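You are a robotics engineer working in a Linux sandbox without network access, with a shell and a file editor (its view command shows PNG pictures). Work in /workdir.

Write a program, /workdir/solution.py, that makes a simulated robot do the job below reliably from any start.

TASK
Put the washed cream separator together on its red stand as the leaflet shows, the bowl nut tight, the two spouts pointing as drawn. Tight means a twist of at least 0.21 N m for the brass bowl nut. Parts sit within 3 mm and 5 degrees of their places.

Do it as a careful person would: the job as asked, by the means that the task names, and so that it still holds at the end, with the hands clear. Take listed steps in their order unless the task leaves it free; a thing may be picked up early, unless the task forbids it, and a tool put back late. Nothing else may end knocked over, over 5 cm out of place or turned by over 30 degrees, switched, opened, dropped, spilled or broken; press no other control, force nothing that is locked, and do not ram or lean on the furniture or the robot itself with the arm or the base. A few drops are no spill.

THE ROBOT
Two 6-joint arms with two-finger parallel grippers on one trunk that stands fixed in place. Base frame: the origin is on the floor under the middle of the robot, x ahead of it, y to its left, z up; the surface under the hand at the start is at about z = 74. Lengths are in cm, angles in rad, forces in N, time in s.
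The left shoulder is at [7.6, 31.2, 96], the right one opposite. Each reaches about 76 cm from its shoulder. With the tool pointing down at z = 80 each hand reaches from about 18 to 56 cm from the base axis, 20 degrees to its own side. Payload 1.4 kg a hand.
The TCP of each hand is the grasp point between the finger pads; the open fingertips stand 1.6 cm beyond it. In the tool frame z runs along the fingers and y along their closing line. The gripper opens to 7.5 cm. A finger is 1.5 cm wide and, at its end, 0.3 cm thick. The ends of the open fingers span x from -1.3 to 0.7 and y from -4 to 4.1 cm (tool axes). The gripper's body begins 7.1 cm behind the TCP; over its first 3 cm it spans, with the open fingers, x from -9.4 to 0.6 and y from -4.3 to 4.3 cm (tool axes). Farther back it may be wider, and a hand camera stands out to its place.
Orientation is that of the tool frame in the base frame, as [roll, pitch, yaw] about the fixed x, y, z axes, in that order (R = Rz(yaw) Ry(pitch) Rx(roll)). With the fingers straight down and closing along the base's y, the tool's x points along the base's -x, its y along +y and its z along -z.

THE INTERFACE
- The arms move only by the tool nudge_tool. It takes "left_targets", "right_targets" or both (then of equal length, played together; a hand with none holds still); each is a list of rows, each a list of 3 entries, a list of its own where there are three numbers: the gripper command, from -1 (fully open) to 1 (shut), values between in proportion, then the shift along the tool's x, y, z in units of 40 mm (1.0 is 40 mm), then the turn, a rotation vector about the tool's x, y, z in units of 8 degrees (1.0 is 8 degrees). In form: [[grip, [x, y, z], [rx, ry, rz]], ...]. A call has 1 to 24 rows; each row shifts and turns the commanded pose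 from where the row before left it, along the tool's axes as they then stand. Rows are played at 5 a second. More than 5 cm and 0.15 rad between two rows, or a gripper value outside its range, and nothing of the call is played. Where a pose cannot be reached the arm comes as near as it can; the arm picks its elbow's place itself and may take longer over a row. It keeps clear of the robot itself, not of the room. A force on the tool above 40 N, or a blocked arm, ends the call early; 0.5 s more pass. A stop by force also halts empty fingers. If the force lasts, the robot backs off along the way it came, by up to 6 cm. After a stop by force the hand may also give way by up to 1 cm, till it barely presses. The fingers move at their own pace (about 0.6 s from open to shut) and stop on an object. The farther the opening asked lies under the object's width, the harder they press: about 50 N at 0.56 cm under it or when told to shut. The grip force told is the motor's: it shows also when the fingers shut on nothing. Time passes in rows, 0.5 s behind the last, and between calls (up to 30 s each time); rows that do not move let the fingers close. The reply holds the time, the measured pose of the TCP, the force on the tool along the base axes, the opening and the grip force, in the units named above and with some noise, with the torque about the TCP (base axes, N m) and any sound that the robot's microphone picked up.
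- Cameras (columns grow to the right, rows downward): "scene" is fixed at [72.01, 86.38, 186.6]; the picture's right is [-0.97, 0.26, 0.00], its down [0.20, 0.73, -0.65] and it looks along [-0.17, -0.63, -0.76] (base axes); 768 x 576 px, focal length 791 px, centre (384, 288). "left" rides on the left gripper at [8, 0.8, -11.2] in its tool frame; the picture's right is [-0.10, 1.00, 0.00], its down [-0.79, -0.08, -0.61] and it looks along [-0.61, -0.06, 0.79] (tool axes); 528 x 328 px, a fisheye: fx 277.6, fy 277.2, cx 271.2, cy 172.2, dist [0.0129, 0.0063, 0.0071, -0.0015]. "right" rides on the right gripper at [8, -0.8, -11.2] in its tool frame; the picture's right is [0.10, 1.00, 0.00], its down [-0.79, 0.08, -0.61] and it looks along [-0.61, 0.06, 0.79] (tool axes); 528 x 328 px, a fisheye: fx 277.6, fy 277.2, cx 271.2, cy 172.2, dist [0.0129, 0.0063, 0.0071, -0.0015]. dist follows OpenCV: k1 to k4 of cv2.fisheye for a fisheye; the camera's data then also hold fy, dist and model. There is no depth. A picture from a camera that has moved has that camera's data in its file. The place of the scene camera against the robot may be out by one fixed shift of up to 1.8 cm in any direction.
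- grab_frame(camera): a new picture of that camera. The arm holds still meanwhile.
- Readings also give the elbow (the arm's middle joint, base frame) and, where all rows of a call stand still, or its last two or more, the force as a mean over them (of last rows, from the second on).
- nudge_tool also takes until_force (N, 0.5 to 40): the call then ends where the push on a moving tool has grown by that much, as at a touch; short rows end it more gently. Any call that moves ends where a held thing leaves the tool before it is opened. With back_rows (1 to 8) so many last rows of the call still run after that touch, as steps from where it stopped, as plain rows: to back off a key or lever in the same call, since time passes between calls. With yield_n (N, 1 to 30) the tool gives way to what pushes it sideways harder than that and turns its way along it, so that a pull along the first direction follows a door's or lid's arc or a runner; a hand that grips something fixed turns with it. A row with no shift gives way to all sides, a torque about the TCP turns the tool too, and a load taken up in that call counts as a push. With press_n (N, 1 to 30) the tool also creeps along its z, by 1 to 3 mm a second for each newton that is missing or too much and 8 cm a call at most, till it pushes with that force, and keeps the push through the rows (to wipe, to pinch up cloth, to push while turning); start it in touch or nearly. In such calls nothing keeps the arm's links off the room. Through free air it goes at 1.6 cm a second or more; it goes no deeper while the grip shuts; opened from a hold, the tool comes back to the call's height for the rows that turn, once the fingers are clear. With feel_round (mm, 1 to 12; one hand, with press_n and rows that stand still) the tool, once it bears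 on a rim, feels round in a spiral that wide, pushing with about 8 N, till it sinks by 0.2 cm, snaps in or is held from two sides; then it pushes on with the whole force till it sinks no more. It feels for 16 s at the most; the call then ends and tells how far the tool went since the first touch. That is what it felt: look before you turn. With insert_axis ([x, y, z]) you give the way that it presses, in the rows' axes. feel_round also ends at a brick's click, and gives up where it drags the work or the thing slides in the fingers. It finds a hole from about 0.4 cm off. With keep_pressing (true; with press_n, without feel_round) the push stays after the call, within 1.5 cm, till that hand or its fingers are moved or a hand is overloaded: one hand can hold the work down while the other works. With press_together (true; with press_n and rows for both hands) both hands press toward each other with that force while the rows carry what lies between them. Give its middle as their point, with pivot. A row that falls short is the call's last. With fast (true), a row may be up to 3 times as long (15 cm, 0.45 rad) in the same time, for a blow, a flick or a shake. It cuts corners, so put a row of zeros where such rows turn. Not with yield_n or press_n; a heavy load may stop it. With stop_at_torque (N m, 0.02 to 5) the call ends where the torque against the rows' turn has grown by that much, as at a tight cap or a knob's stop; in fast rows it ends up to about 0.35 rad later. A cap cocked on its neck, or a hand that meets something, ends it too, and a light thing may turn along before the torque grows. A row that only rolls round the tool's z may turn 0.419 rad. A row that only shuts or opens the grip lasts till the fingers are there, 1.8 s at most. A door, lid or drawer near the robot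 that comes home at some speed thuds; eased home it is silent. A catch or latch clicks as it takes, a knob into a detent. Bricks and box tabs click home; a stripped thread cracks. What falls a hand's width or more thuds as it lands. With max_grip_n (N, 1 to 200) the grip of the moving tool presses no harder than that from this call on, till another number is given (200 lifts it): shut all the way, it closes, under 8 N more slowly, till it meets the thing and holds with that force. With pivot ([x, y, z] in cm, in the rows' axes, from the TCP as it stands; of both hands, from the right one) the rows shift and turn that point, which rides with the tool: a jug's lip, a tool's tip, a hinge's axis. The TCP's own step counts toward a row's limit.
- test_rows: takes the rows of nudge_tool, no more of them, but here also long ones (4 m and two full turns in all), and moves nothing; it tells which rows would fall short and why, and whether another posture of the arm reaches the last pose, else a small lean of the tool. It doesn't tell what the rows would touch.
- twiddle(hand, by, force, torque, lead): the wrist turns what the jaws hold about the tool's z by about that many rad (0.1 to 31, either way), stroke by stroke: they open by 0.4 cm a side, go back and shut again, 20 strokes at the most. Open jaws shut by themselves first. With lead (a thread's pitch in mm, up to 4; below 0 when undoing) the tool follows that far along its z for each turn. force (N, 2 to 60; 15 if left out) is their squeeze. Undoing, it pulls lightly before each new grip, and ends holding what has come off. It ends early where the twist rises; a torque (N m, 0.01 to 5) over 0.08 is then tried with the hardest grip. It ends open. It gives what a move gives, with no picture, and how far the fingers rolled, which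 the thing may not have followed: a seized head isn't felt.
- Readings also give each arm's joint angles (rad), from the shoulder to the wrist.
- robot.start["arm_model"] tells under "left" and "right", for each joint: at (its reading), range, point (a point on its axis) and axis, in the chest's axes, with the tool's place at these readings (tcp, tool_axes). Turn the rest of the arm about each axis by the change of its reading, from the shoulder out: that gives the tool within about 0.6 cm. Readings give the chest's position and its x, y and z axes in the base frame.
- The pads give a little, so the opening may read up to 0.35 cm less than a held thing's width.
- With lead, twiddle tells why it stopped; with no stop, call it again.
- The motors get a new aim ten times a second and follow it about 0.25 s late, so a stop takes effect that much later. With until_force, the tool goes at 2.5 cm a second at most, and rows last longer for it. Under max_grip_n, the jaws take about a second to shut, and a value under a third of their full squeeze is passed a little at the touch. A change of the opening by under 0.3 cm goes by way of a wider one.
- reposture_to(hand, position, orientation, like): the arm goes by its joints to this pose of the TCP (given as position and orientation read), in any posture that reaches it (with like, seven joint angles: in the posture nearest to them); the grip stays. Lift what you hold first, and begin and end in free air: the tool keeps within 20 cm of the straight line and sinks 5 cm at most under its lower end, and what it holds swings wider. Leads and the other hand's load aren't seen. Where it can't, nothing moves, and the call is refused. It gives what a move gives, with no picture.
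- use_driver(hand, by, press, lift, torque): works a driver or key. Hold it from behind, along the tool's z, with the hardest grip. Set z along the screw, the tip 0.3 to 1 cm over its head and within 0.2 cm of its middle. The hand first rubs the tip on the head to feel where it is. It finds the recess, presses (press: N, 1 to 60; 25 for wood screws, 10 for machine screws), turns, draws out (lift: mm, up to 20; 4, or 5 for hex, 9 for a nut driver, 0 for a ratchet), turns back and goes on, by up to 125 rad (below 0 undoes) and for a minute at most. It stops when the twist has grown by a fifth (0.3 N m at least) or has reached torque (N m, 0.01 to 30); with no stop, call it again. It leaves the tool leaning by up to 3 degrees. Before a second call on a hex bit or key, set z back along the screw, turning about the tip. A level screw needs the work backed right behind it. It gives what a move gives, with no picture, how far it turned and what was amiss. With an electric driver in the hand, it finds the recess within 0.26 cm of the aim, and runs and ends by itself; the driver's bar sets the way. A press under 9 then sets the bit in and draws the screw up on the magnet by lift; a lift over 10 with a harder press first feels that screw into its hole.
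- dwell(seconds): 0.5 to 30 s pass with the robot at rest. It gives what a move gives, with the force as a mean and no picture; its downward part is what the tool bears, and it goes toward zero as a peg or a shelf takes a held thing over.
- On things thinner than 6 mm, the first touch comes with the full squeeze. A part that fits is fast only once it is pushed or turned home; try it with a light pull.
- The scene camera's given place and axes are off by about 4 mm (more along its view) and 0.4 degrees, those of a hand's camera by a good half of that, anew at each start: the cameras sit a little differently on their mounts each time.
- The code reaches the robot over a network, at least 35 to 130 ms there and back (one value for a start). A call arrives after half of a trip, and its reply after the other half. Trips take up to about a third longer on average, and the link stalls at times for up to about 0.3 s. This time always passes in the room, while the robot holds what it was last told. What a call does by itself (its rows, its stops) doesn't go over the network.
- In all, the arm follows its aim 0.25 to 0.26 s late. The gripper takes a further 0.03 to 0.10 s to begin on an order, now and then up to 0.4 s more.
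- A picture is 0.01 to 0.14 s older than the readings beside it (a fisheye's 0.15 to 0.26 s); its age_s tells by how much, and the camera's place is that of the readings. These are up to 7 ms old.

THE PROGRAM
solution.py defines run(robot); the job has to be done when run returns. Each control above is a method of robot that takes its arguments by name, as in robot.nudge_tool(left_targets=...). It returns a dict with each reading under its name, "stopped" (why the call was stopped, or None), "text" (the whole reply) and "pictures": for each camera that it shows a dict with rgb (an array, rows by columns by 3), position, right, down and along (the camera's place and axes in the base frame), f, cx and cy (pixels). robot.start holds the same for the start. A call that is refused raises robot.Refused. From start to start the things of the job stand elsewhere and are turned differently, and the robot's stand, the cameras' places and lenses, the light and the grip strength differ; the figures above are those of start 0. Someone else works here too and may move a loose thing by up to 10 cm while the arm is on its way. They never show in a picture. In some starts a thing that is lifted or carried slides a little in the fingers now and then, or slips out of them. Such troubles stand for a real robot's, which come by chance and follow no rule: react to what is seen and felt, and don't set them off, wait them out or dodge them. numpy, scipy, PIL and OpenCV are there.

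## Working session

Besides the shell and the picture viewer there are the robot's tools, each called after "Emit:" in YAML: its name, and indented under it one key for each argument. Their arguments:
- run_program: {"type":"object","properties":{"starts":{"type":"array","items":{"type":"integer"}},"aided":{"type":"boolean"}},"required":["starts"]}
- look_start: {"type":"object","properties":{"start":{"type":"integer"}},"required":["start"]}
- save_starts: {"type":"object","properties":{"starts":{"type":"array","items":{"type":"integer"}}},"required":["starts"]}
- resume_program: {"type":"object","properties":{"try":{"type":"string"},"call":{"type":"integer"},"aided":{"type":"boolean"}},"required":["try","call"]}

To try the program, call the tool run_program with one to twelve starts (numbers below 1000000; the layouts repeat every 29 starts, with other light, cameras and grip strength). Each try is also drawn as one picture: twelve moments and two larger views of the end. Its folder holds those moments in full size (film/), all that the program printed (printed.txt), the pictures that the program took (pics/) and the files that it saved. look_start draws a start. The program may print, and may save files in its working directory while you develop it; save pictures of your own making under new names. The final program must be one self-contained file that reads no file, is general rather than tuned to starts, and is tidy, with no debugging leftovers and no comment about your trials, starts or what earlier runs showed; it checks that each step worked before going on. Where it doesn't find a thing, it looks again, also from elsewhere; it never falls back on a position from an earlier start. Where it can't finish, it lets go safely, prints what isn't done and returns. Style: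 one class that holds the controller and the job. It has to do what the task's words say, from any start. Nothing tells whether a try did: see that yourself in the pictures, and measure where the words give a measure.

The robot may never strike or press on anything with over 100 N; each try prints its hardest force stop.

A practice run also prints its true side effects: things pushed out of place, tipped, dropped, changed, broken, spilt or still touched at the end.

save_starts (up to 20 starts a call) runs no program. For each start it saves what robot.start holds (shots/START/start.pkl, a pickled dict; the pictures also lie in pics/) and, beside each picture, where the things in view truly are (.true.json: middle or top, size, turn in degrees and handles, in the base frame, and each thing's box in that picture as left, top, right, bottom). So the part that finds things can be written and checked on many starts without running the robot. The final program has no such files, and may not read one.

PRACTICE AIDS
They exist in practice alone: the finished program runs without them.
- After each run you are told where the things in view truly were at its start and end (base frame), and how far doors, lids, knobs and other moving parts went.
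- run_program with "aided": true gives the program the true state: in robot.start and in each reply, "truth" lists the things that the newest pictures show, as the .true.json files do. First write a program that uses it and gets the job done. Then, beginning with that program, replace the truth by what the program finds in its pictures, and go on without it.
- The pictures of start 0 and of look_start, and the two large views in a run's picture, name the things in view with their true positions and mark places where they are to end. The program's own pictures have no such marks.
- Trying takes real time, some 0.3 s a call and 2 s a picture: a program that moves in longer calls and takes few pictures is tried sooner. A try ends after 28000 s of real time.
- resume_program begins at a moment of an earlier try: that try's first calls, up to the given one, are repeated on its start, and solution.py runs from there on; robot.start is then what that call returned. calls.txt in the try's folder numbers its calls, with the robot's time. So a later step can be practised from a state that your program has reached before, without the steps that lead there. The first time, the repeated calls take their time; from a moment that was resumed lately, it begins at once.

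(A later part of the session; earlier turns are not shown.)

View /workdir/v/sheet0.jpg

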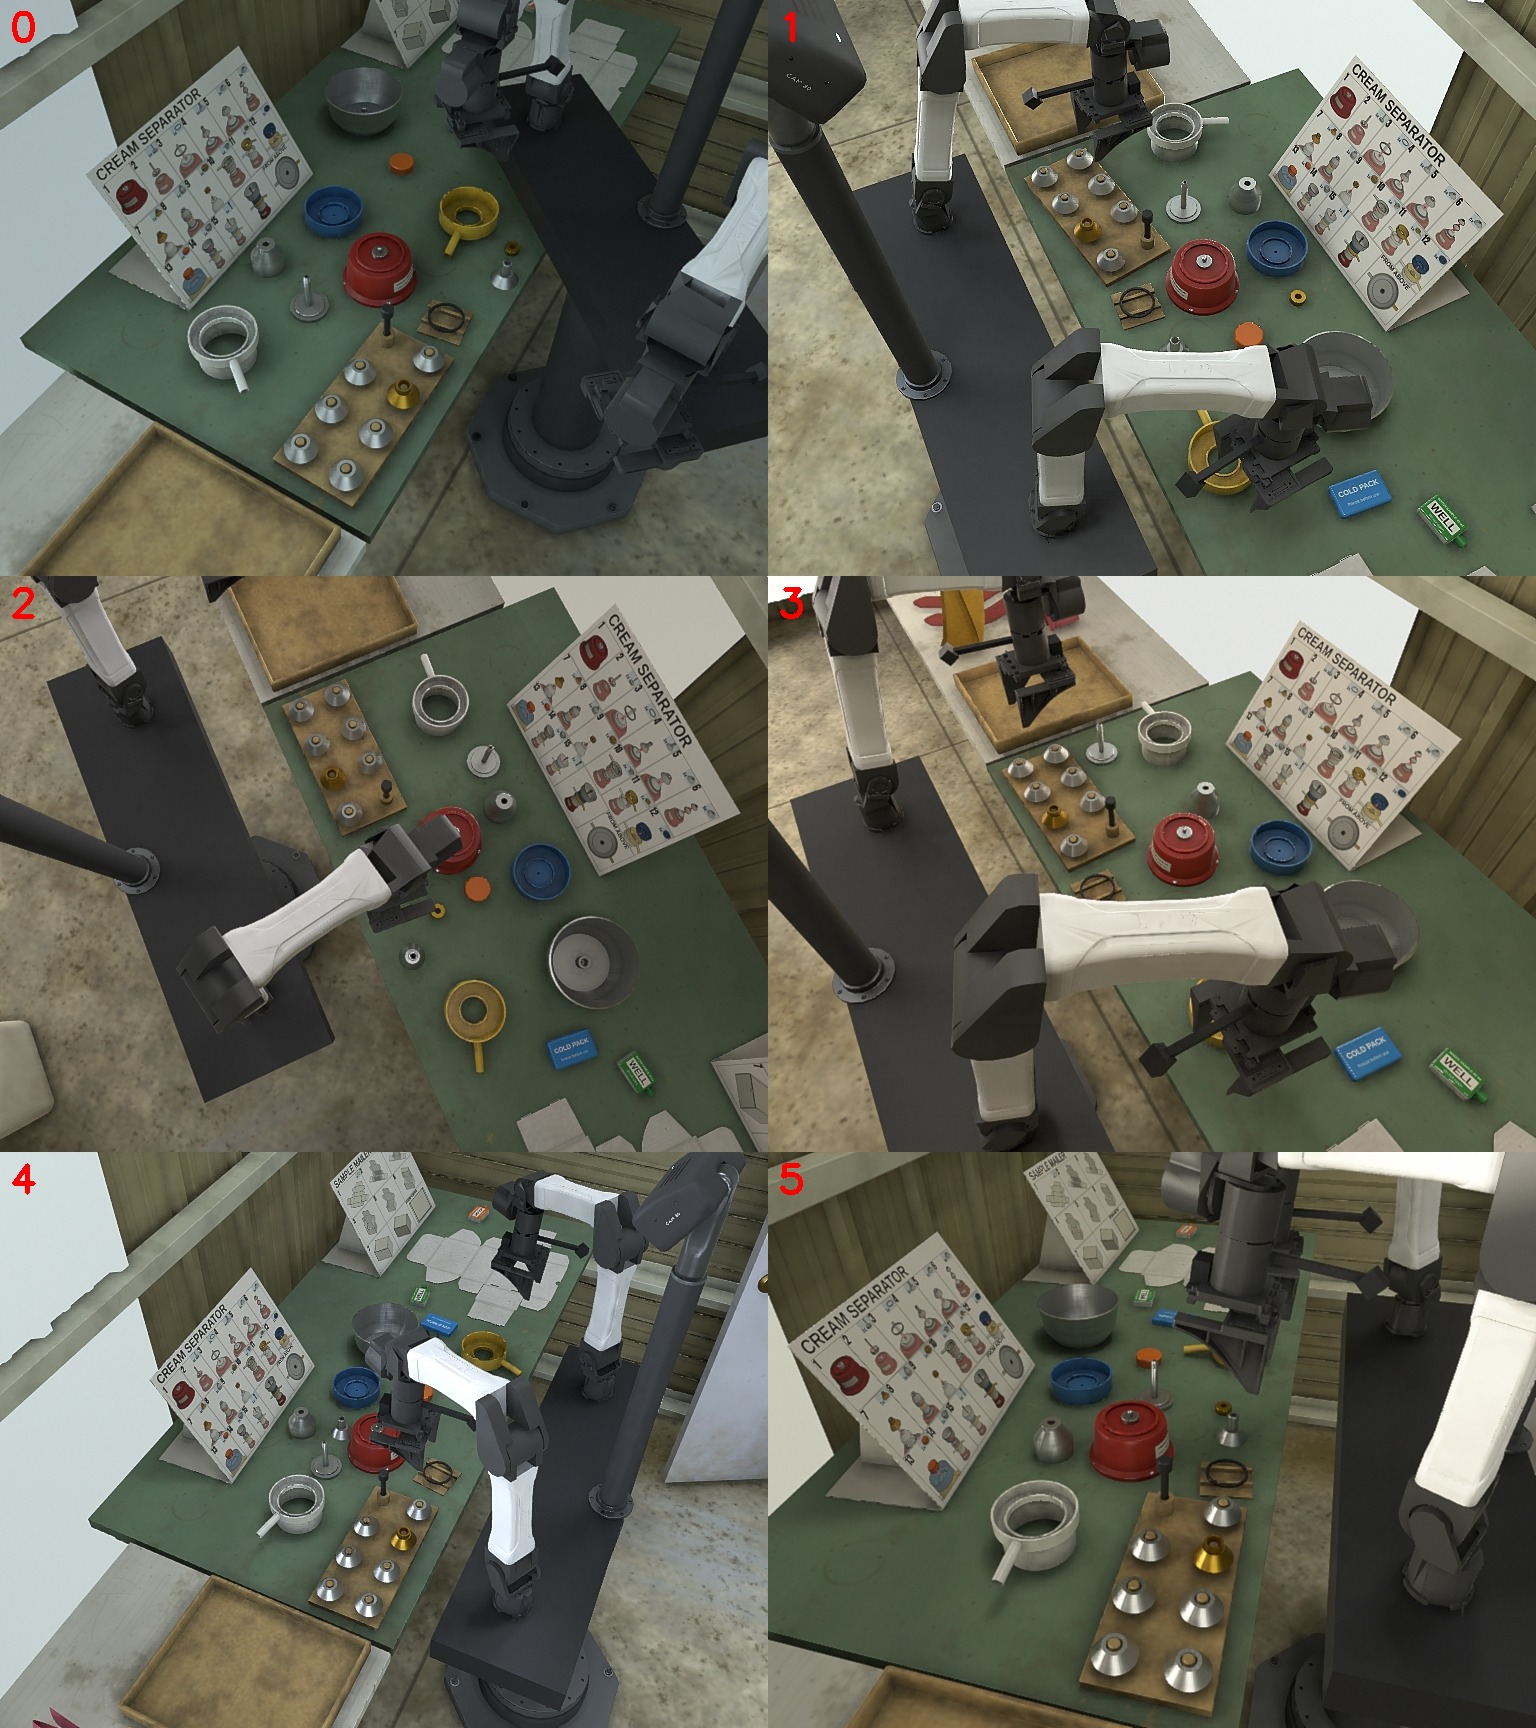

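View /workdir/v/sheet6.jpg

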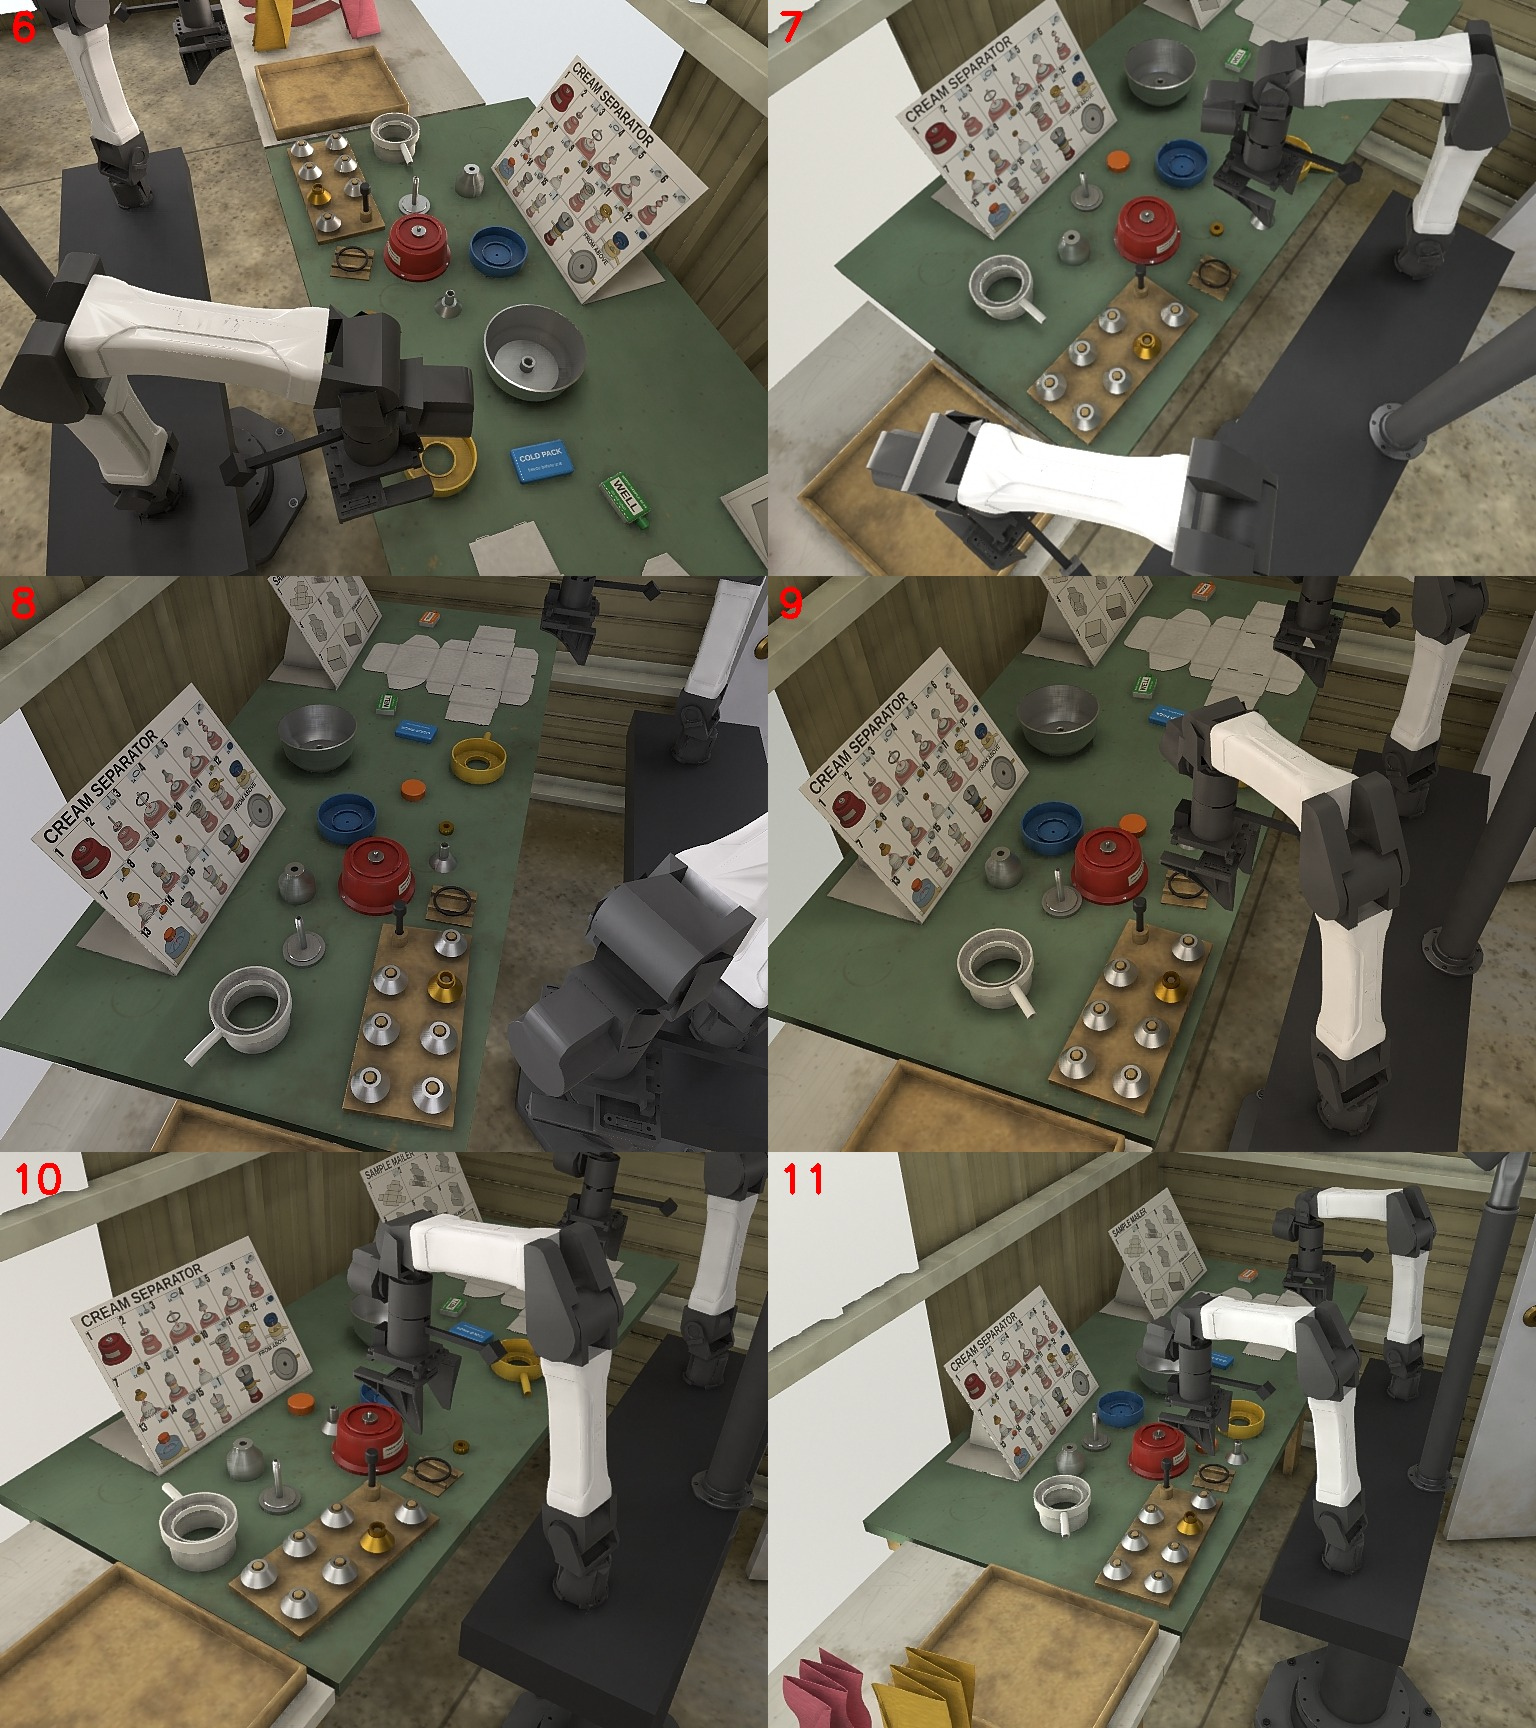

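```bash
cd /workdir; cat > tab.py <<'E'
import json,pickle,numpy as np
short={'bowl base':'base','black sealing ring':'ring','disc holder':'hold','brass disc':'brass','bowl hood':'hood','white milk spout':'white','yellow cream spout':'yel','blue float chamber':'blue','orange float':'float','milk tank':'tank'}
names=set()
for s in range(32):
    T={}
    for c in ('scene','left','right'):
        for t in json.load(open(f'shots/{s}/pics/000_{c}.true.json'))['things']:
            names.add(t['name'])
            T[(t['name'],tuple(t['centre']))]=t
    d=pickle.load(open(f'shots/{s}/start.pkl','rb'))
    o=f'{s:2d} '
    for n,k in short.items():
        l=[t for (a,b),t in T.items() if a==n]
        o+=f"{k} {l[0]['centre'][0]:.0f},{l[0]['centre'][1]:.0f} " if l else f'{k} - '
    l=[t for (a,b),t in T.items() if a=='brass disc']
    o+=f"yaw {l[0]['yaw']} z {l[0]['foot_top_z'][0]}" if l else ''
    o+=f" nS {sum(a=='silver disc' for a,b in T)}"
    print(o, 'cam',np.round(d['pictures']['scene']['position']),round(d['pictures']['scene']['f']))
print(names)
E
python3 tab.py
```

```text
 0 base 61,-4 ring 38,6 hold 24,-1 brass 50,20 hood 66,-16 white 76,6 yel 27,-15 blue 51,-25 float 34,-36 tank 38,-54 yaw -137.0 z 76.8 nS 6 cam [ 72.  86. 187.] 791
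 1 base 53,21 ring 35,4 hold 37,-8 brass 33,22 hood 65,17 white 62,37 yel 35,-27 blue 64,3 float 50,-11 tank 58,-28 yaw -81.0 z 76.8 nS 6 cam [  3. -69. 201.] 791
 2 base 67,-4 ring 37,-17 hold 36,-36 brass 36,5 hood 66,-15 white 64,12 yel 42,-53 blue 67,-31 float 54,-29 tank 66,-50 yaw -90.0 z 76.8 nS 6 cam [ 30. -35. 188.] 564
 3 base 53,37 ring 35,4 hold 36,-6 brass 35,23 hood 64,12 white 66,34 yel 44,-30 blue 70,-6 float 57,-13 tank 68,-29 yaw -88.0 z 76.8 nS 6 cam [ 13. -55. 164.] 591
 4 base 56,8 ring 32,-1 hold 58,-4 brass 32,20 hood 67,-1 white 56,25 yel 34,-42 blue 61,-17 float 46,-23 tank 62,-36 yaw -89.0 z 76.8 nS 6 cam [ -5. 108. 210.] 791
 5 base 48,-13 ring 32,6 hold 33,-6 brass 31,24 hood 61,5 white 55,28 yel 38,-33 blue 63,-14 float 53,-26 tank 70,-33 yaw -89.0 z 76.8 nS 6 cam [ 24.  78. 138.] 623
 6 base 62,22 ring 45,10 hold 59,-6 brass 42,29 hood 76,24 white 64,39 yel 45,-32 blue 74,2 float 43,-14 tank 67,-23 yaw -90.0 z 76.8 nS 6 cam [ 28. -61. 162.] 555
 7 base 70,-12 ring 36,-12 hold 36,-30 brass 38,9 hood 63,0 white 64,16 yel 37,-47 blue 58,-31 float 70,-24 tank 76,-49 yaw -93.0 z 76.8 nS 6 cam [ 12.  40. 172.] 560
 8 base 66,25 ring 44,9 hold 48,-1 brass 42,28 hood 71,13 white 69,42 yel 46,-33 blue 68,-6 float 58,-19 tank 81,-25 yaw -84.0 z 76.8 nS 6 cam [ 37.  80. 158.] 624
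 9 base 58,2 ring 39,-8 hold 42,-21 brass 34,14 hood 71,-1 white 59,22 yel 40,-46 blue 67,-13 float 53,-20 tank 77,-40 yaw -91.0 z 76.8 nS 6 cam [ 14.  81. 179.] 791
10 base 58,28 ring 40,8 hold 63,5 brass 38,29 hood 68,24 white 64,42 yel 41,-31 blue 58,-7 float 72,4 tank 72,-28 yaw -98.0 z 76.8 nS 6 cam [-10. 104. 161.] 791
11 base 69,3 ring 39,4 hold 37,-6 brass 37,23 hood 70,14 white 62,31 yel 44,-18 blue 69,-10 float 45,-6 tank 64,-29 yaw -88.0 z 76.8 nS 6 cam [ -5. 134. 183.] 791
12 base 62,24 ring 44,10 hold 40,-8 brass 43,29 hood 73,18 white 80,38 yel 45,-26 blue 66,-7 float 52,-6 tank 72,-26 yaw -92.0 z 76.8 nS 6 cam [ 31.  67. 169.] 641
13 base 74,12 ring 44,9 hold 40,-1 brass 43,28 hood 64,21 white 68,40 yel 44,-22 blue 66,-10 float 72,2 tank 72,-26 yaw -83.0 z 76.8 nS 6 cam [ 32.  66. 170.] 648
14 base 69,0 ring 36,-10 hold 40,-39 brass 37,8 hood 68,-10 white 60,18 yel 44,-53 blue 67,-27 float 52,-27 tank 65,-46 yaw -88.0 z 76.8 nS 6 cam [ 29.  41. 169.] 581
15 base 66,16 ring 39,3 hold 39,-7 brass 36,23 hood 71,6 white 64,33 yel 42,-29 blue 61,-13 float 48,-12 tank 67,-30 yaw -91.0 z 76.8 nS 6 cam [ 19. 104. 171.] 791
16 base 56,10 ring 39,-3 hold 43,-13 brass 39,18 hood 70,10 white 65,29 yel 38,-36 blue 69,-17 float 66,-1 tank 74,-42 yaw -88.0 z 76.8 nS 6 cam [ 26. -82. 152.] 686
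17 base 54,20 ring 35,6 hold 36,-9 brass 36,25 hood 65,15 white 62,36 yel 44,-40 blue 68,3 float 58,-16 tank 82,-33 yaw -89.0 z 76.8 nS 6 cam [ 16. 109. 160.] 791
18 base 58,-36 ring 33,-30 hold 55,-47 brass 45,-13 hood 67,-41 white 79,-34 yel 18,-50 blue 43,-60 float 27,-39 tank 29,-72 yaw -131.0 z 76.8 nS 6 cam [-57. -86. 168.] 791
19 base 73,29 ring 39,3 hold 35,-7 brass 37,24 hood 64,12 white 59,37 yel 40,-30 blue 68,-13 float 46,-12 tank 74,-33 yaw -90.0 z 76.8 nS 6 cam [ 32. -72. 146.] 578
20 base 53,16 ring 31,-1 hold 45,-18 brass 33,24 hood 65,10 white 58,31 yel 35,-38 blue 61,-11 float 58,1 tank 78,-33 yaw -90.0 z 76.8 nS 6 cam [ 31.  75. 152.] 698
21 base 68,25 ring 37,7 hold 35,-8 brass 35,29 hood 70,5 white 60,42 yel 40,-34 blue 65,-8 float 59,19 tank 59,-25 yaw -88.0 z 76.8 nS 6 cam [ 18. 104. 179.] 791
22 base 65,-11 ring 30,-12 hold 42,-23 brass 32,14 hood 56,11 white 59,23 yel 47,-42 blue 59,-23 float 31,-24 tank 69,-40 yaw -83.0 z 76.8 nS 6 cam [ 29.  66. 147.] 599
23 base 49,10 ring 32,-0 hold 58,-7 brass 31,18 hood 60,11 white 56,28 yel 38,-31 blue 58,-19 float 42,-14 tank 76,-33 yaw -88.0 z 76.8 nS 6 cam [ 13. 120. 208.] 791
24 base 58,21 ring 40,4 hold 43,-6 brass 38,24 hood 69,16 white 70,37 yel 50,-20 blue 68,-2 float 31,-8 tank 74,-31 yaw -87.0 z 76.8 nS 6 cam [ 25.  84. 146.] 676
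25 base 58,5 ring 31,0 hold 38,-11 brass 32,19 hood 61,16 white 58,32 yel 37,-30 blue 61,-13 float 68,2 tank 60,-32 yaw -95.0 z 76.8 nS 6 cam [  6. -88. 184.] 791
26 base 52,-47 ring 27,-22 hold 20,-28 brass 42,-9 hood 60,-38 white 65,-21 yel 16,-48 blue 38,-55 float 26,-36 tank 28,-74 yaw -134.0 z 76.8 nS 6 cam [ 58.  59. 195.] 791
27 base 64,11 ring 30,9 hold 34,-7 brass 32,29 hood 61,21 white 70,36 yel 35,-34 blue 64,-2 float 42,-8 tank 62,-25 yaw -87.0 z 76.8 nS 6 cam [  8. -45. 173.] 550
28 base 69,14 ring 42,3 hold 38,-6 brass 42,22 hood 70,0 white 73,33 yel 50,-26 blue 71,-13 float 53,-10 tank 80,-36 yaw -89.0 z 76.8 nS 6 cam [ 24.  78. 152.] 713
29 base 61,-4 ring 38,6 hold 24,-1 brass 50,20 hood 66,-16 white 76,6 yel 27,-15 blue 51,-25 float 34,-36 tank 38,-54 yaw -137.0 z 76.8 nS 6 cam [ 75.  64. 148.] 643
30 base 53,21 ring 35,4 hold 37,-8 brass 33,22 hood 65,17 white 62,37 yel 35,-27 blue 64,3 float 50,-11 tank 58,-28 yaw -81.0 z 76.8 nS 6 cam [ 11.  77. 151.] 743
31 base 67,-4 ring 37,-17 hold 36,-36 brass 36,5 hood 66,-15 white 64,12 yel 42,-53 blue 67,-31 float 54,-29 tank 66,-50 yaw -90.0 z 76.8 nS 6 cam [  12. -118.  167.] 791
{'silver disc', 'yellow cream spout', 'black sealing ring', 'disc holder', 'bowl base', 'milk tank', 'orange float', 'white milk spout', 'brass disc', 'blue float chamber', 'bowl hood'}
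```

Emit:
look_start:
  start: 5

```text
time_s: 0.0
left_position: [27.81, 18.51, 102.64]
left_orientation: [3.133, -0.004, 3.134]
left_wrist_force: [-1.5, -0.2, 0.1]
left_ft_torque: [-0.01, -0.02, -0.03]
left_width: 7.5
left_grip_force: 0.0
left_joint angles: [0.417, 0.073, 0.0, 1.566, 1.51, 1.576, 0.41]
left_elbow: [9.48, 28.55, 122.27]
right_position: [26.26, -7.83, 99.41]
right_orientation: [-3.142, 0.005, -3.138]
right_wrist_force: [-0.8, -0.2, -0.5]
right_ft_torque: [-0.02, 0.01, 0.05]
right_width: 7.51
right_grip_force: 0.0
right_joint angles: [0.735, 0.227, 0.0, 1.515, 1.396, 1.574, 0.73]
right_elbow: [11.88, -24.53, 121.64]
chest position: [-0.01, 0.0, 95.99]
chest axes: [[1.0, -0.0004, 0.0], [0.0004, 1.0, 0.0], [0.0, 0.0, 1.0]]
pictures: runs/003_start5/pics/000_scene.png, runs/003_start5/pics/000_right.png, runs/003_start5/pics/000_left.png
```

View /workdir/runs/003_start5/pics/000_scene.png

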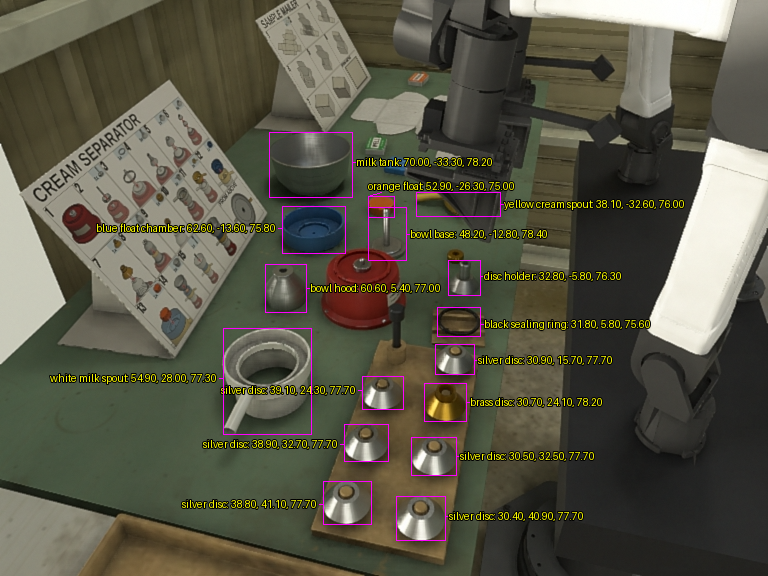

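```bash
cd /workdir; ls -R runs; python3 -c "
import cv2
im=cv2.imread('shots/5/pics/000_scene.png')
cv2.imwrite('v/a.png',cv2.resize(im[70:370,10:280],None,fx=4,fy=4,interpolation=cv2.INTER_CUBIC))"
```

```text
runs:
003_start5

runs/003_start5:
pics

runs/003_start5/pics:
000_left.json
000_left.png
000_right.json
000_right.png
000_scene.json
000_scene.png
```

View /workdir/v/a.png

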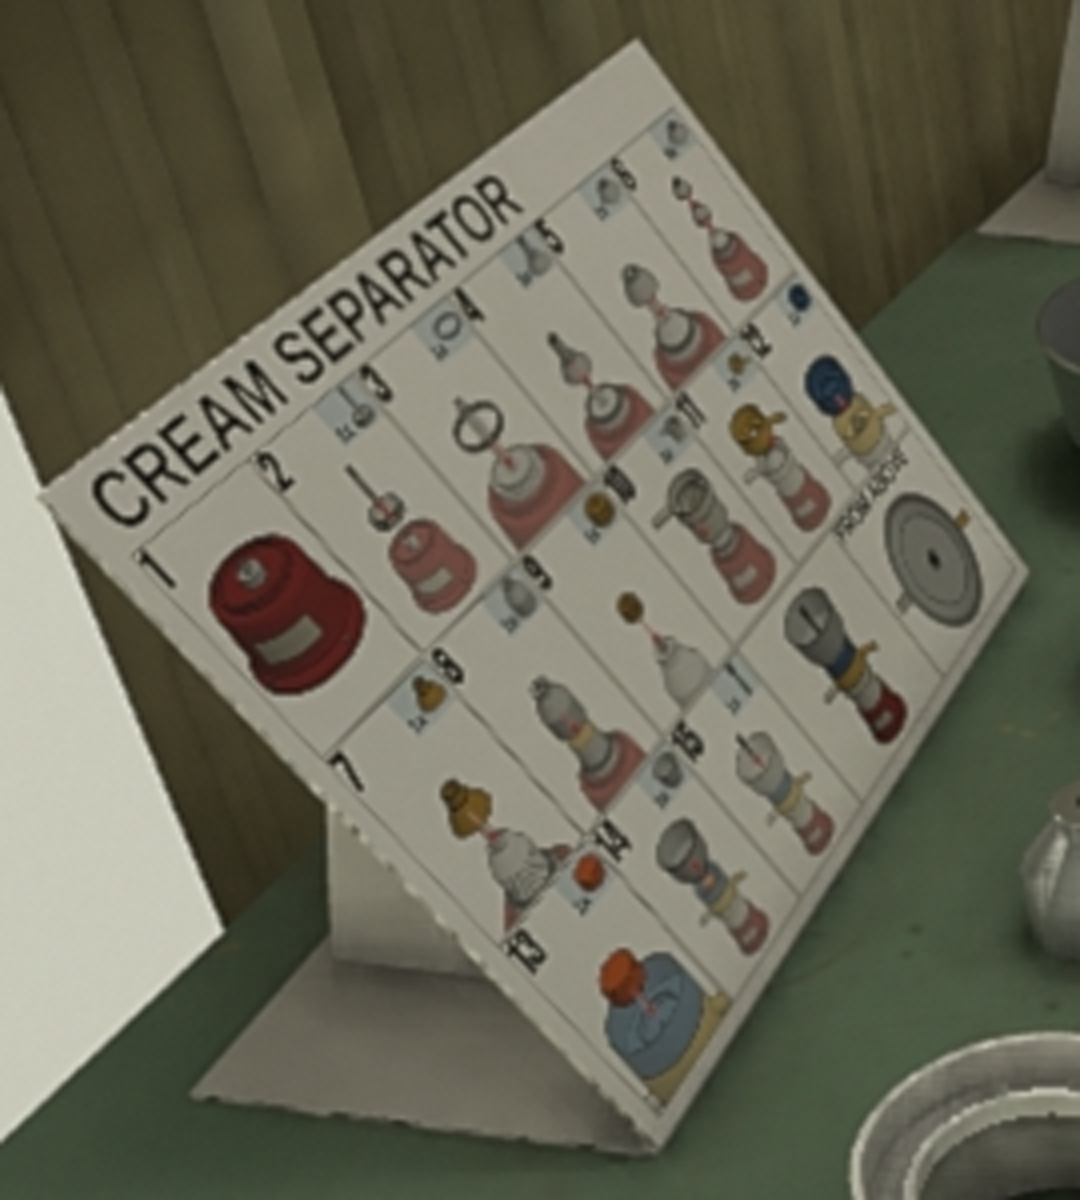

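```bash
cd /workdir; cat > leaf.py <<'E'
import cv2,numpy as np
im=cv2.imread('shots/5/pics/000_scene.png')
src=(np.float32([[42,494],[640,38],[1029,571],[660,1152]])+.5)/4-.5+np.float32([10,70])
W,H=900,640
dst=np.float32([[0,0],[W,0],[W,H],[0,H]])
H0=cv2.getPerspectiveTransform(src,dst)
ref=cv2.warpPerspective(im,H0,(W,H),flags=cv2.INTER_CUBIC)
sift=cv2.SIFT_create()
out={}
def feats(g):
    return sift.detectAndCompute(g,None)
import pickle
refs=[]
g=cv2.cvtColor(ref,6)
for sx,sy in ((.5,.5),(.5,.35),(.35,.5)):
    k,d=feats(cv2.resize(g,None,fx=sx,fy=sy,interpolation=cv2.INTER_AREA)); refs.append((np.float32([p.pt for p in k])/[sx,sy],d))
asift=cv2.AffineFeature_create(sift,3)
k,d=asift.detectAndCompute(cv2.resize(g,None,fx=.5,fy=.5,interpolation=cv2.INTER_AREA),None); P=np.float32([p.pt for p in k])*2
for s in range(40):
    im=cv2.imread(f'shots/{s}/pics/000_scene.png')
    k2,d2=feats(cv2.resize(cv2.cvtColor(im,6),None,fx=2,fy=2,interpolation=cv2.INTER_CUBIC))
    m=cv2.BFMatcher().match(d2,d); m=sorted(m,key=lambda x:x.distance)[:250]
    a=np.float32([k2[x.queryIdx].pt for x in m])/2; b=P[[x.trainIdx for x in m]]
    Hh,inl=cv2.findHomography(a,b,cv2.RANSAC,6)
    try:
        w=cv2.warpPerspective(im,Hh,(W,H),flags=cv2.INTER_CUBIC)
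        M=np.eye(3,dtype=np.float32)
        _,M=cv2.findTransformECC(g,cv2.cvtColor(w,6),M,cv2.MOTION_HOMOGRAPHY,(3,50,1e-5),None,5)
        Hh=np.linalg.inv(M)@Hh
    except Exception as e: print('ecc fail',s)
    out[s]=cv2.warpPerspective(im,Hh,(W,H),flags=cv2.INTER_CUBIC); print(s,inl.sum(),end='; ')
pickle.dump(out,open('v/leaf.pkl','wb'))
t=[]
for s in range(40):
    c=out[s][440:,590:].copy(); c=np.clip(c*(200/np.percentile(c,90)),0,255).astype(np.uint8); cv2.putText(c,str(s),(5,20),0,.7,(0,0,255),2); t.append(cv2.resize(c,None,fx=.8,fy=.8))
cv2.imwrite('v/a.jpg',np.vstack([np.hstack(t[i:i+5]) for i in range(0,40,5)]))
E
python3 leaf.py
```

```text
0 110; ecc fail 1
1 83; 2 93; 3 128; 4 57; 5 209; ecc fail 6
6 52; 7 127; 8 79; 9 56; 10 59; ecc fail 11
11 63; 12 62; 13 60; 14 61; 15 52; 16 81; 17 5; 18 47; 19 83; ecc fail 20
20 97; ecc fail 21
21 72; 22 66; 23 101; 24 49; 25 37; 26 127; 27 122; ecc fail 28
28 63; 29 58; 30 78; 31 99; ecc fail 32
32 65; ecc fail 33
33 79; ecc fail 34
34 31; 35 107; ecc fail 36
36 64; 37 62; 38 9; 39 54; /workdir/leaf.py:35: RuntimeWarning: divide by zero encountered in scalar divide
  c=out[s][440:,590:].copy(); c=np.clip(c*(200/np.percentile(c,90)),0,255).astype(np.uint8); cv2.putText(c,str(s),(5,20),0,.7,(0,0,255),2); t.append(cv2.resize(c,None,fx=.8,fy=.8))
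/workdir/leaf.py:35: RuntimeWarning: invalid value encountered in multiply
  c=out[s][440:,590:].copy(); c=np.clip(c*(200/np.percentile(c,90)),0,255).astype(np.uint8); cv2.putText(c,str(s),(5,20),0,.7,(0,0,255),2); t.append(cv2.resize(c,None,fx=.8,fy=.8))
/workdir/leaf.py:35: RuntimeWarning: invalid value encountered in cast
  c=out[s][440:,590:].copy(); c=np.clip(c*(200/np.percentile(c,90)),0,255).astype(np.uint8); cv2.putText(c,str(s),(5,20),0,.7,(0,0,255),2); t.append(cv2.resize(c,None,fx=.8,fy=.8))
```

View /workdir/v/a.jpg

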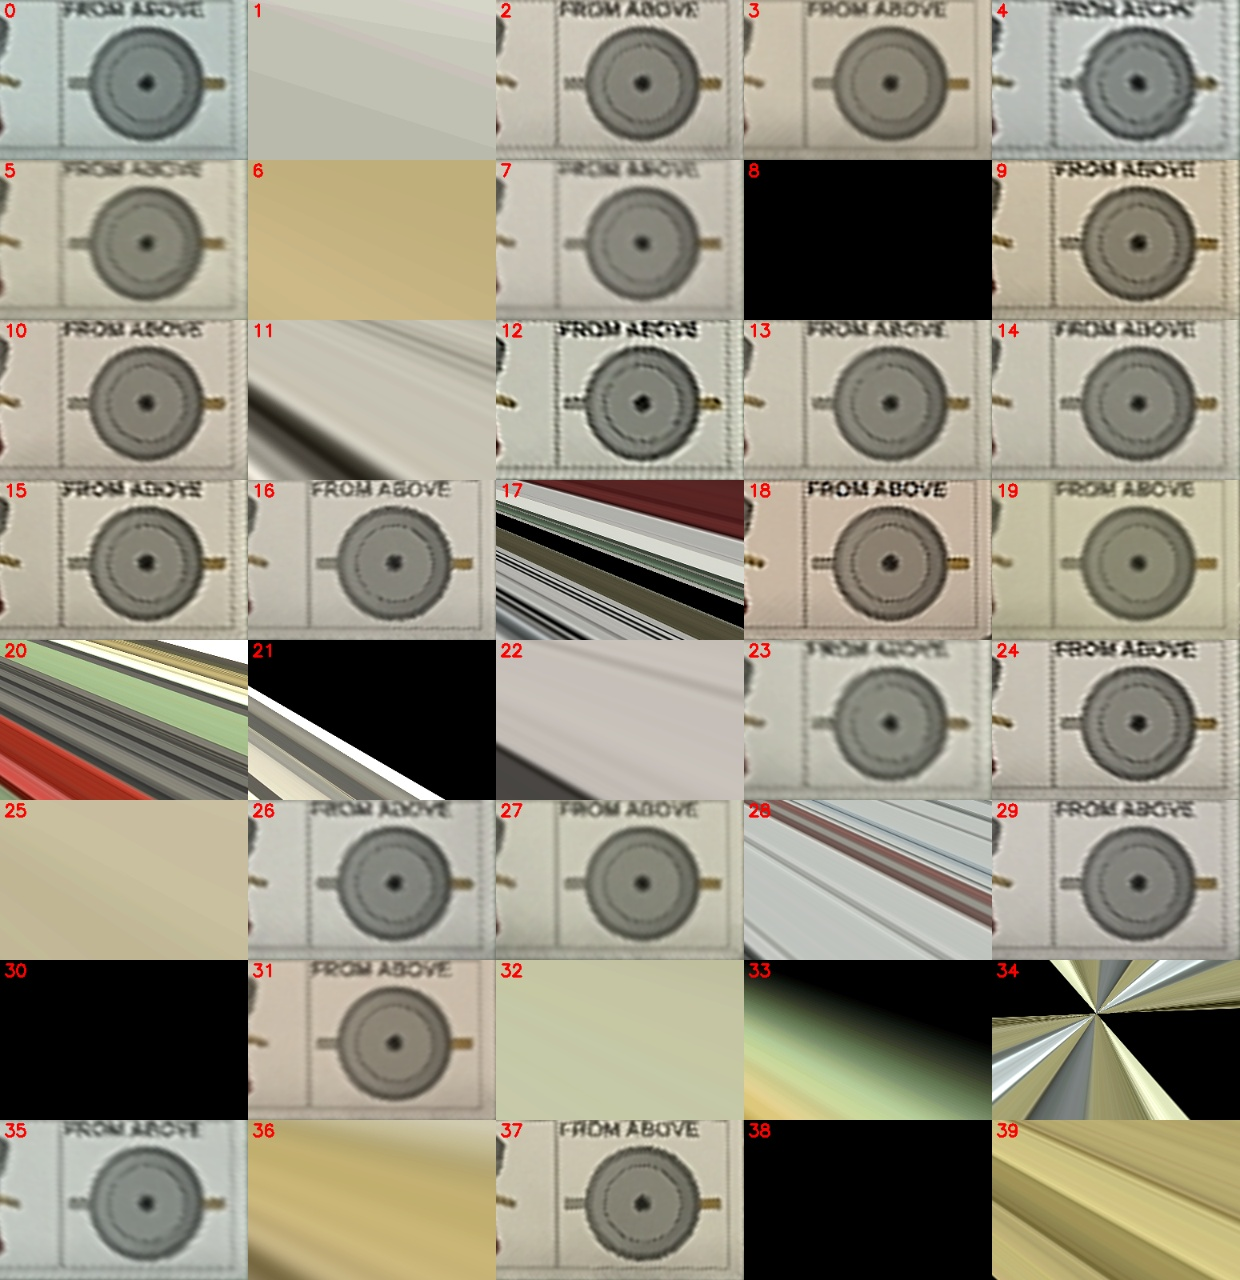

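```bash
cd /workdir; python3 -c "
import pickle,numpy as np,cv2
o=pickle.load(open('v/leaf.pkl','rb'))
good=[0,2,3,7,13,14,16,19,24,26,27,29,31,37,18,9]
a=np.mean([o[s]*(200/np.percentile(o[s].reshape(-1,3),80,axis=0)) for s in good],0)
a=cv2.resize(a,None,fx=1.7,fy=1.7,interpolation=cv2.INTER_CUBIC)
a=a+1.5*(a-cv2.GaussianBlur(a,(0,0),4))
cv2.imwrite('v/a.jpg',np.clip(a,0,255).astype(np.uint8))"
```

```text
(no output)
```

View /workdir/v/a.jpg

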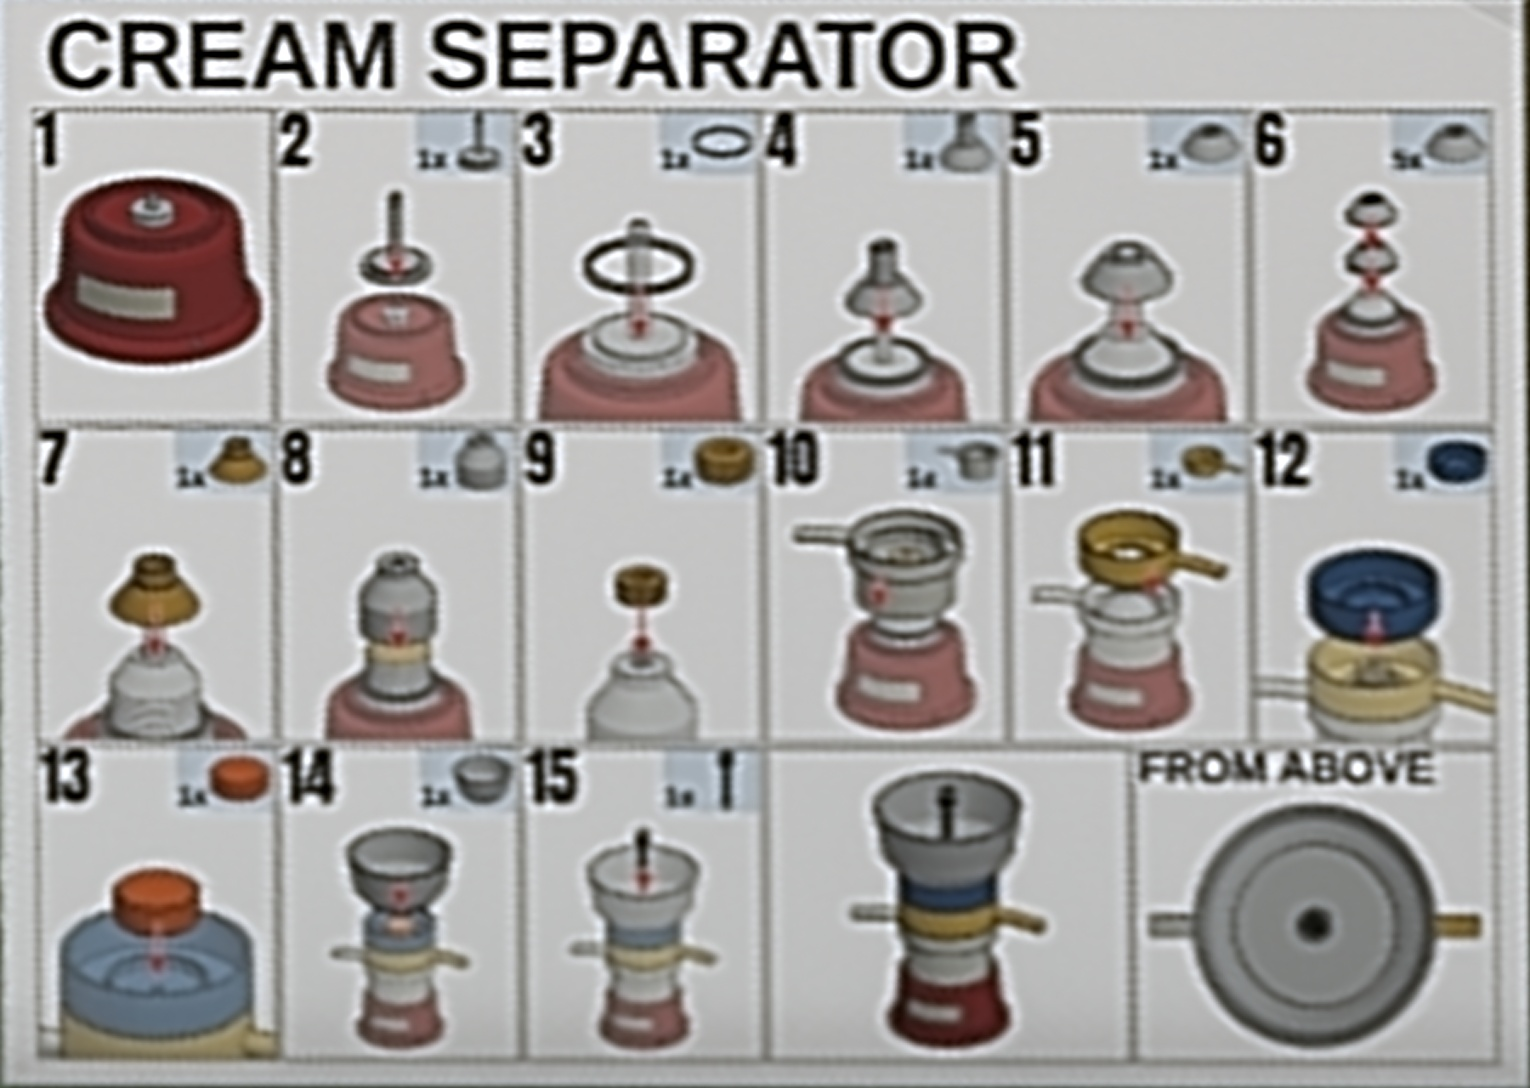

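```bash
mkdir -p /workdir/dev; cd /workdir/dev; cat > kin.py <<'E'
import numpy as np
from scipy.spatial.transform import Rotation as Rot
UP=np.array([0,0,1.])
def rotv(v): return Rot.from_rotvec(np.asarray(v,float)).as_matrix()
def logr(R): return Rot.from_matrix(R).as_rotvec()
def rpy2R(o): return Rot.from_euler('xyz',o).as_matrix()
def R2rpy(R): return Rot.from_matrix(R).as_euler('xyz')
def unit(v): v=np.asarray(v,float); return v/np.linalg.norm(v)
def rz(a): return rotv([0,0,a])
DOWN=np.diag([-1.,1,-1])
def toolR(az,tilt,roll=0.):
    """fingers lean outward along azimuth az by tilt; roll about the fingers"""
    return rz(az)@rotv([0,-tilt,0])@DOWN@rz(roll)
def fk_model(m,q,chest=np.array([0,0,96.])):
    R=np.eye(3); t=np.zeros(3)
    for j in range(7):
        a=np.array(m['axis'][j]); 
        if not a.any(): continue
        p=np.array(m['point'][j]); Q=rotv(unit(a)*(q[j]-m['at'][j]))
        t=t+R@(p-Q@p); R=R@Q
    return R@np.array(m['tcp'])+t+chest, R@np.array(m['tool_axes']).T
L1,L2,E0,L3,L4,OX=26.4,25.23,0.2402,7.38,16.64,4.42
def ik(side,p,R):
    s=1 if side=='left' else -1
    w=p-OX*R[:,0]-L4*R[:,2]-np.array([6,30*s,96.])
    az=np.arctan2(w[1],w[0]); Rl=rz(-az)@R
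    z=Rl[:,2]; sw=np.arcsin(z[1]); pitch=np.arctan2(z[0],z[2])%(2*np.pi)
    if pitch>5: pitch-=2*np.pi
    r=np.hypot(w[0],w[1])-2-L3*np.sin(pitch); h=w[2]-L3*np.cos(pitch)
    d=np.hypot(r,h); c=(d*d-L1*L1-L2*L2)/(2*L1*L2)
    e=np.arccos(np.clip(c,-1,1)); q2=np.arctan2(r,h)-np.arctan2(L2*np.sin(e),L1+L2*np.cos(e))
    q4=e+E0; q5=pitch-q2-q4
    x0=np.array([np.cos(pitch),0,-np.sin(pitch)]); y0=np.cross(z,x0)
    roll=np.arctan2(Rl[:,0]@y0,Rl[:,0]@x0)
    return np.array([-s*az,q2,0,q4,q5,np.pi/2+s*sw,-s*roll]), L1+L2-d
if __name__=='__main__':
    import pickle
    for s in (0,5,7):
        d=pickle.load(open(f'../shots/{s}/start.pkl','rb'))
        for side in ('left','right'):
            m=d['arm_model'][side]
            print(ik(side,np.array(d[side+'_position']),rpy2R(d[side+'_orientation']))[0].round(3),d[side+'_joint angles'])
            for k in range(2):
                q=np.array([.3,.6,0,1.2,.5,1.9,.7])+k*np.array([-.5,.5,0,-.5,.3,-.8,-1.9])
                p,R=fk_model(m,q); print('   ',(ik(side,p,R)[0]-q).round(4))
E
python3 kin.py
```

```text
[-0.642  0.074  0.     1.696  1.367  1.58  -0.639] [-0.644, 0.073, 0.0, 1.695, 1.368, 1.58, -0.641]
    [-0.0002  0.0004  0.     -0.0009  0.0006 -0.0001 -0.    ]
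    [ 0.0002 -0.0003  0.      0.0003 -0.0001  0.0001  0.0002]
[0.722 0.216 0.    1.417 1.504 1.574 0.717] [0.723, 0.216, 0.0, 1.415, 1.506, 1.574, 0.719]
    [-0.0001  0.0005  0.     -0.0012  0.0007 -0.0002 -0.    ]
    [ 0.0001  0.0007  0.     -0.0016  0.0009 -0.0001  0.0001]
[0.418 0.074 0.    1.565 1.51  1.577 0.41 ] [0.417, 0.073, 0.0, 1.566, 1.51, 1.576, 0.41]
    [-0.0001  0.0003  0.     -0.001   0.0007 -0.0001 -0.0001]
    [ 0.0003 -0.0003  0.      0.0005 -0.0002  0.0001  0.0002]
[0.734 0.226 0.    1.516 1.395 1.574 0.73 ] [0.735, 0.227, 0.0, 1.515, 1.396, 1.574, 0.73]
    [-0.0002  0.0008  0.     -0.0014  0.0006 -0.0001 -0.0001]
    [ 0.0003 -0.0001  0.      0.0005 -0.0004  0.0002  0.0002]
[-0.443  0.088  0.     1.687  1.368  1.581 -0.44 ] [-0.445, 0.087, 0.0, 1.686, 1.37, 1.581, -0.442]
    [-0.0001  0.0004  0.     -0.0008  0.0005 -0.0002 -0.    ]
    [ 0.0003 -0.0001  0.      0.0002 -0.0002  0.0001  0.0003]
[0.464 0.142 0.    1.616 1.379 1.574 0.461] [0.464, 0.141, 0.0, 1.616, 1.379, 1.573, 0.461]
    [-0.0002  0.0006  0.     -0.0015  0.0007 -0.0001 -0.0001]
    [ 0.0003  0.0001  0.     -0.0003 -0.0001  0.0002  0.0004]
```

```bash
cd /workdir/dev; cat > xbase.py <<'E'
import pickle,time
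class X:
    def __init__(s,robot):
        s.r=robot; s.last=robot.start; s.log=[('start',{},robot.start)]
        s.cmd={h:s.pose(h) for h in ('left','right')}; s.grip={'left':-1.,'right':-1.}
    def pose(s,h): return np.array(s.last[h+'_position']),rpy2R(s.last[h+'_orientation'])
    def call(s,name,**k):
        t=time.time(); r=getattr(s.r,name)(**k)
        if 'left_position' in r: s.last=r
        s.log.append((name,dict(k,cmd=dict(s.cmd)),r)); s.dt=time.time()-t
        return r
    def rows(s,h,p,R,step=4.0,ang=.13,grip=None):
        p0,R0=s.cmd[h]; w=logr(R0.T@R); g=s.grip[h] if grip is None else grip
        n=int(max(1,np.ceil(np.linalg.norm(p-p0)/step),np.ceil(np.linalg.norm(w)/ang)))
        out=[]
        for i in range(n):
            Ri=R0@rotv(w*i/n); out.append([g,(Ri.T@(p-p0)/n/4).tolist(),(np.degrees(w/n)/8).tolist()])
        return out
    def go(s,h,p,R,step=4.0,ang=.13,still=0,say=True,**k):
        p=np.array(p,float); rows=s.rows(h,p,R,step,ang)+[[s.grip[h],[0,0,0],[0,0,0]]]*still
        s.cmd[h]=(p,R)
        for i in range(0,len(rows),24): r=s.call('nudge_tool',**{h+'_targets':rows[i:i+24]},**k)
        if say: s.say(h,'go')
        return r
    def say(s,h,tag):
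        p,R=s.cmd[h]; pm,Rm=s.pose(h); r=s.last
        print(len(s.log)-1,tag,h,'t',r['time_s'],'cmd',p.round(2),'err',(pm-p).round(2),np.degrees(logr(Rm@R.T)).round(1),'F',r[h+'_wrist_force'],'T',r[h+'_ft_torque'],'w',r[h+'_width'],r[h+'_grip_force'],'stop',r['stopped'],'pics',list(r.get('pictures',{})),round(s.dt,2))
    def setgrip(s,h,g,**k):
        s.grip[h]=g; r=s.call('nudge_tool',**{h+'_targets':[[g,[0,0,0],[0,0,0]]]},**k); s.say(h,'grip'); return r
    def pic(s,c):
        r=s.call('grab_frame',camera=c); print(len(s.log)-1,'pic',c,round(s.dt,2)); return r['pictures'][c]
    def save(s): pickle.dump(s.log,open('log.pkl','wb'))
    def view(s,h,target,tilt,dist,roll=0,daz=0):
        sh=np.array([6,30 if h=='left' else -30]); t=np.array(target,float); az=np.arctan2(*(t[:2]-sh)[::-1])+np.radians(daz)
        R=toolR(az,np.radians(tilt),np.radians(roll))
        p=t-R@(np.array([8,0,-11.2])+dist*np.array([-.61,0,.79]))
        q,m=ik(h,p,R); print('view',p.round(1),q.round(2),round(m,1))
        return p,R
E
cat > e1.py <<'E'
def run(robot):
    x=X(robot)
    try:
        print(robot.start.keys())
        print([m for m in dir(robot) if not m.startswith('_')])
        for h in ('left','right'):
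            p,R=x.pose(h)
            for i in range(2): r=x.go(h,p,R)
        print(r['text'])
        h='left'
        for t,tilt,d in (((47,1,82),0,30),((47,1,82),10,24),((61,5,77),15,28),((55,28,78),5,28),((39,16,80),-10,26),((35,30,78),-20,28),((32,6,76),-20,24)):
            x.go(h,*x.view(h,t,tilt,d),still=1); r=x.pic(h)
        print(x.last['text'])
        x.go(h,[25,42,102],toolR(0,0))
        h='right'
        for t,tilt,d in (((33,-8,76),-20,24),((48,-13,78),0,27),((38,-33,76),-15,26),((53,-26,75),5,24),((63,-14,76),15,26),((70,-33,78),15,30),((47,1,82),0,26)):
            x.go(h,*x.view(h,t,tilt,d),still=1); x.pic(h)
        x.pic('scene')
    finally: x.save()
E
cat kin.py xbase.py e1.py > ../solution.py
```

```text
(no output)
```

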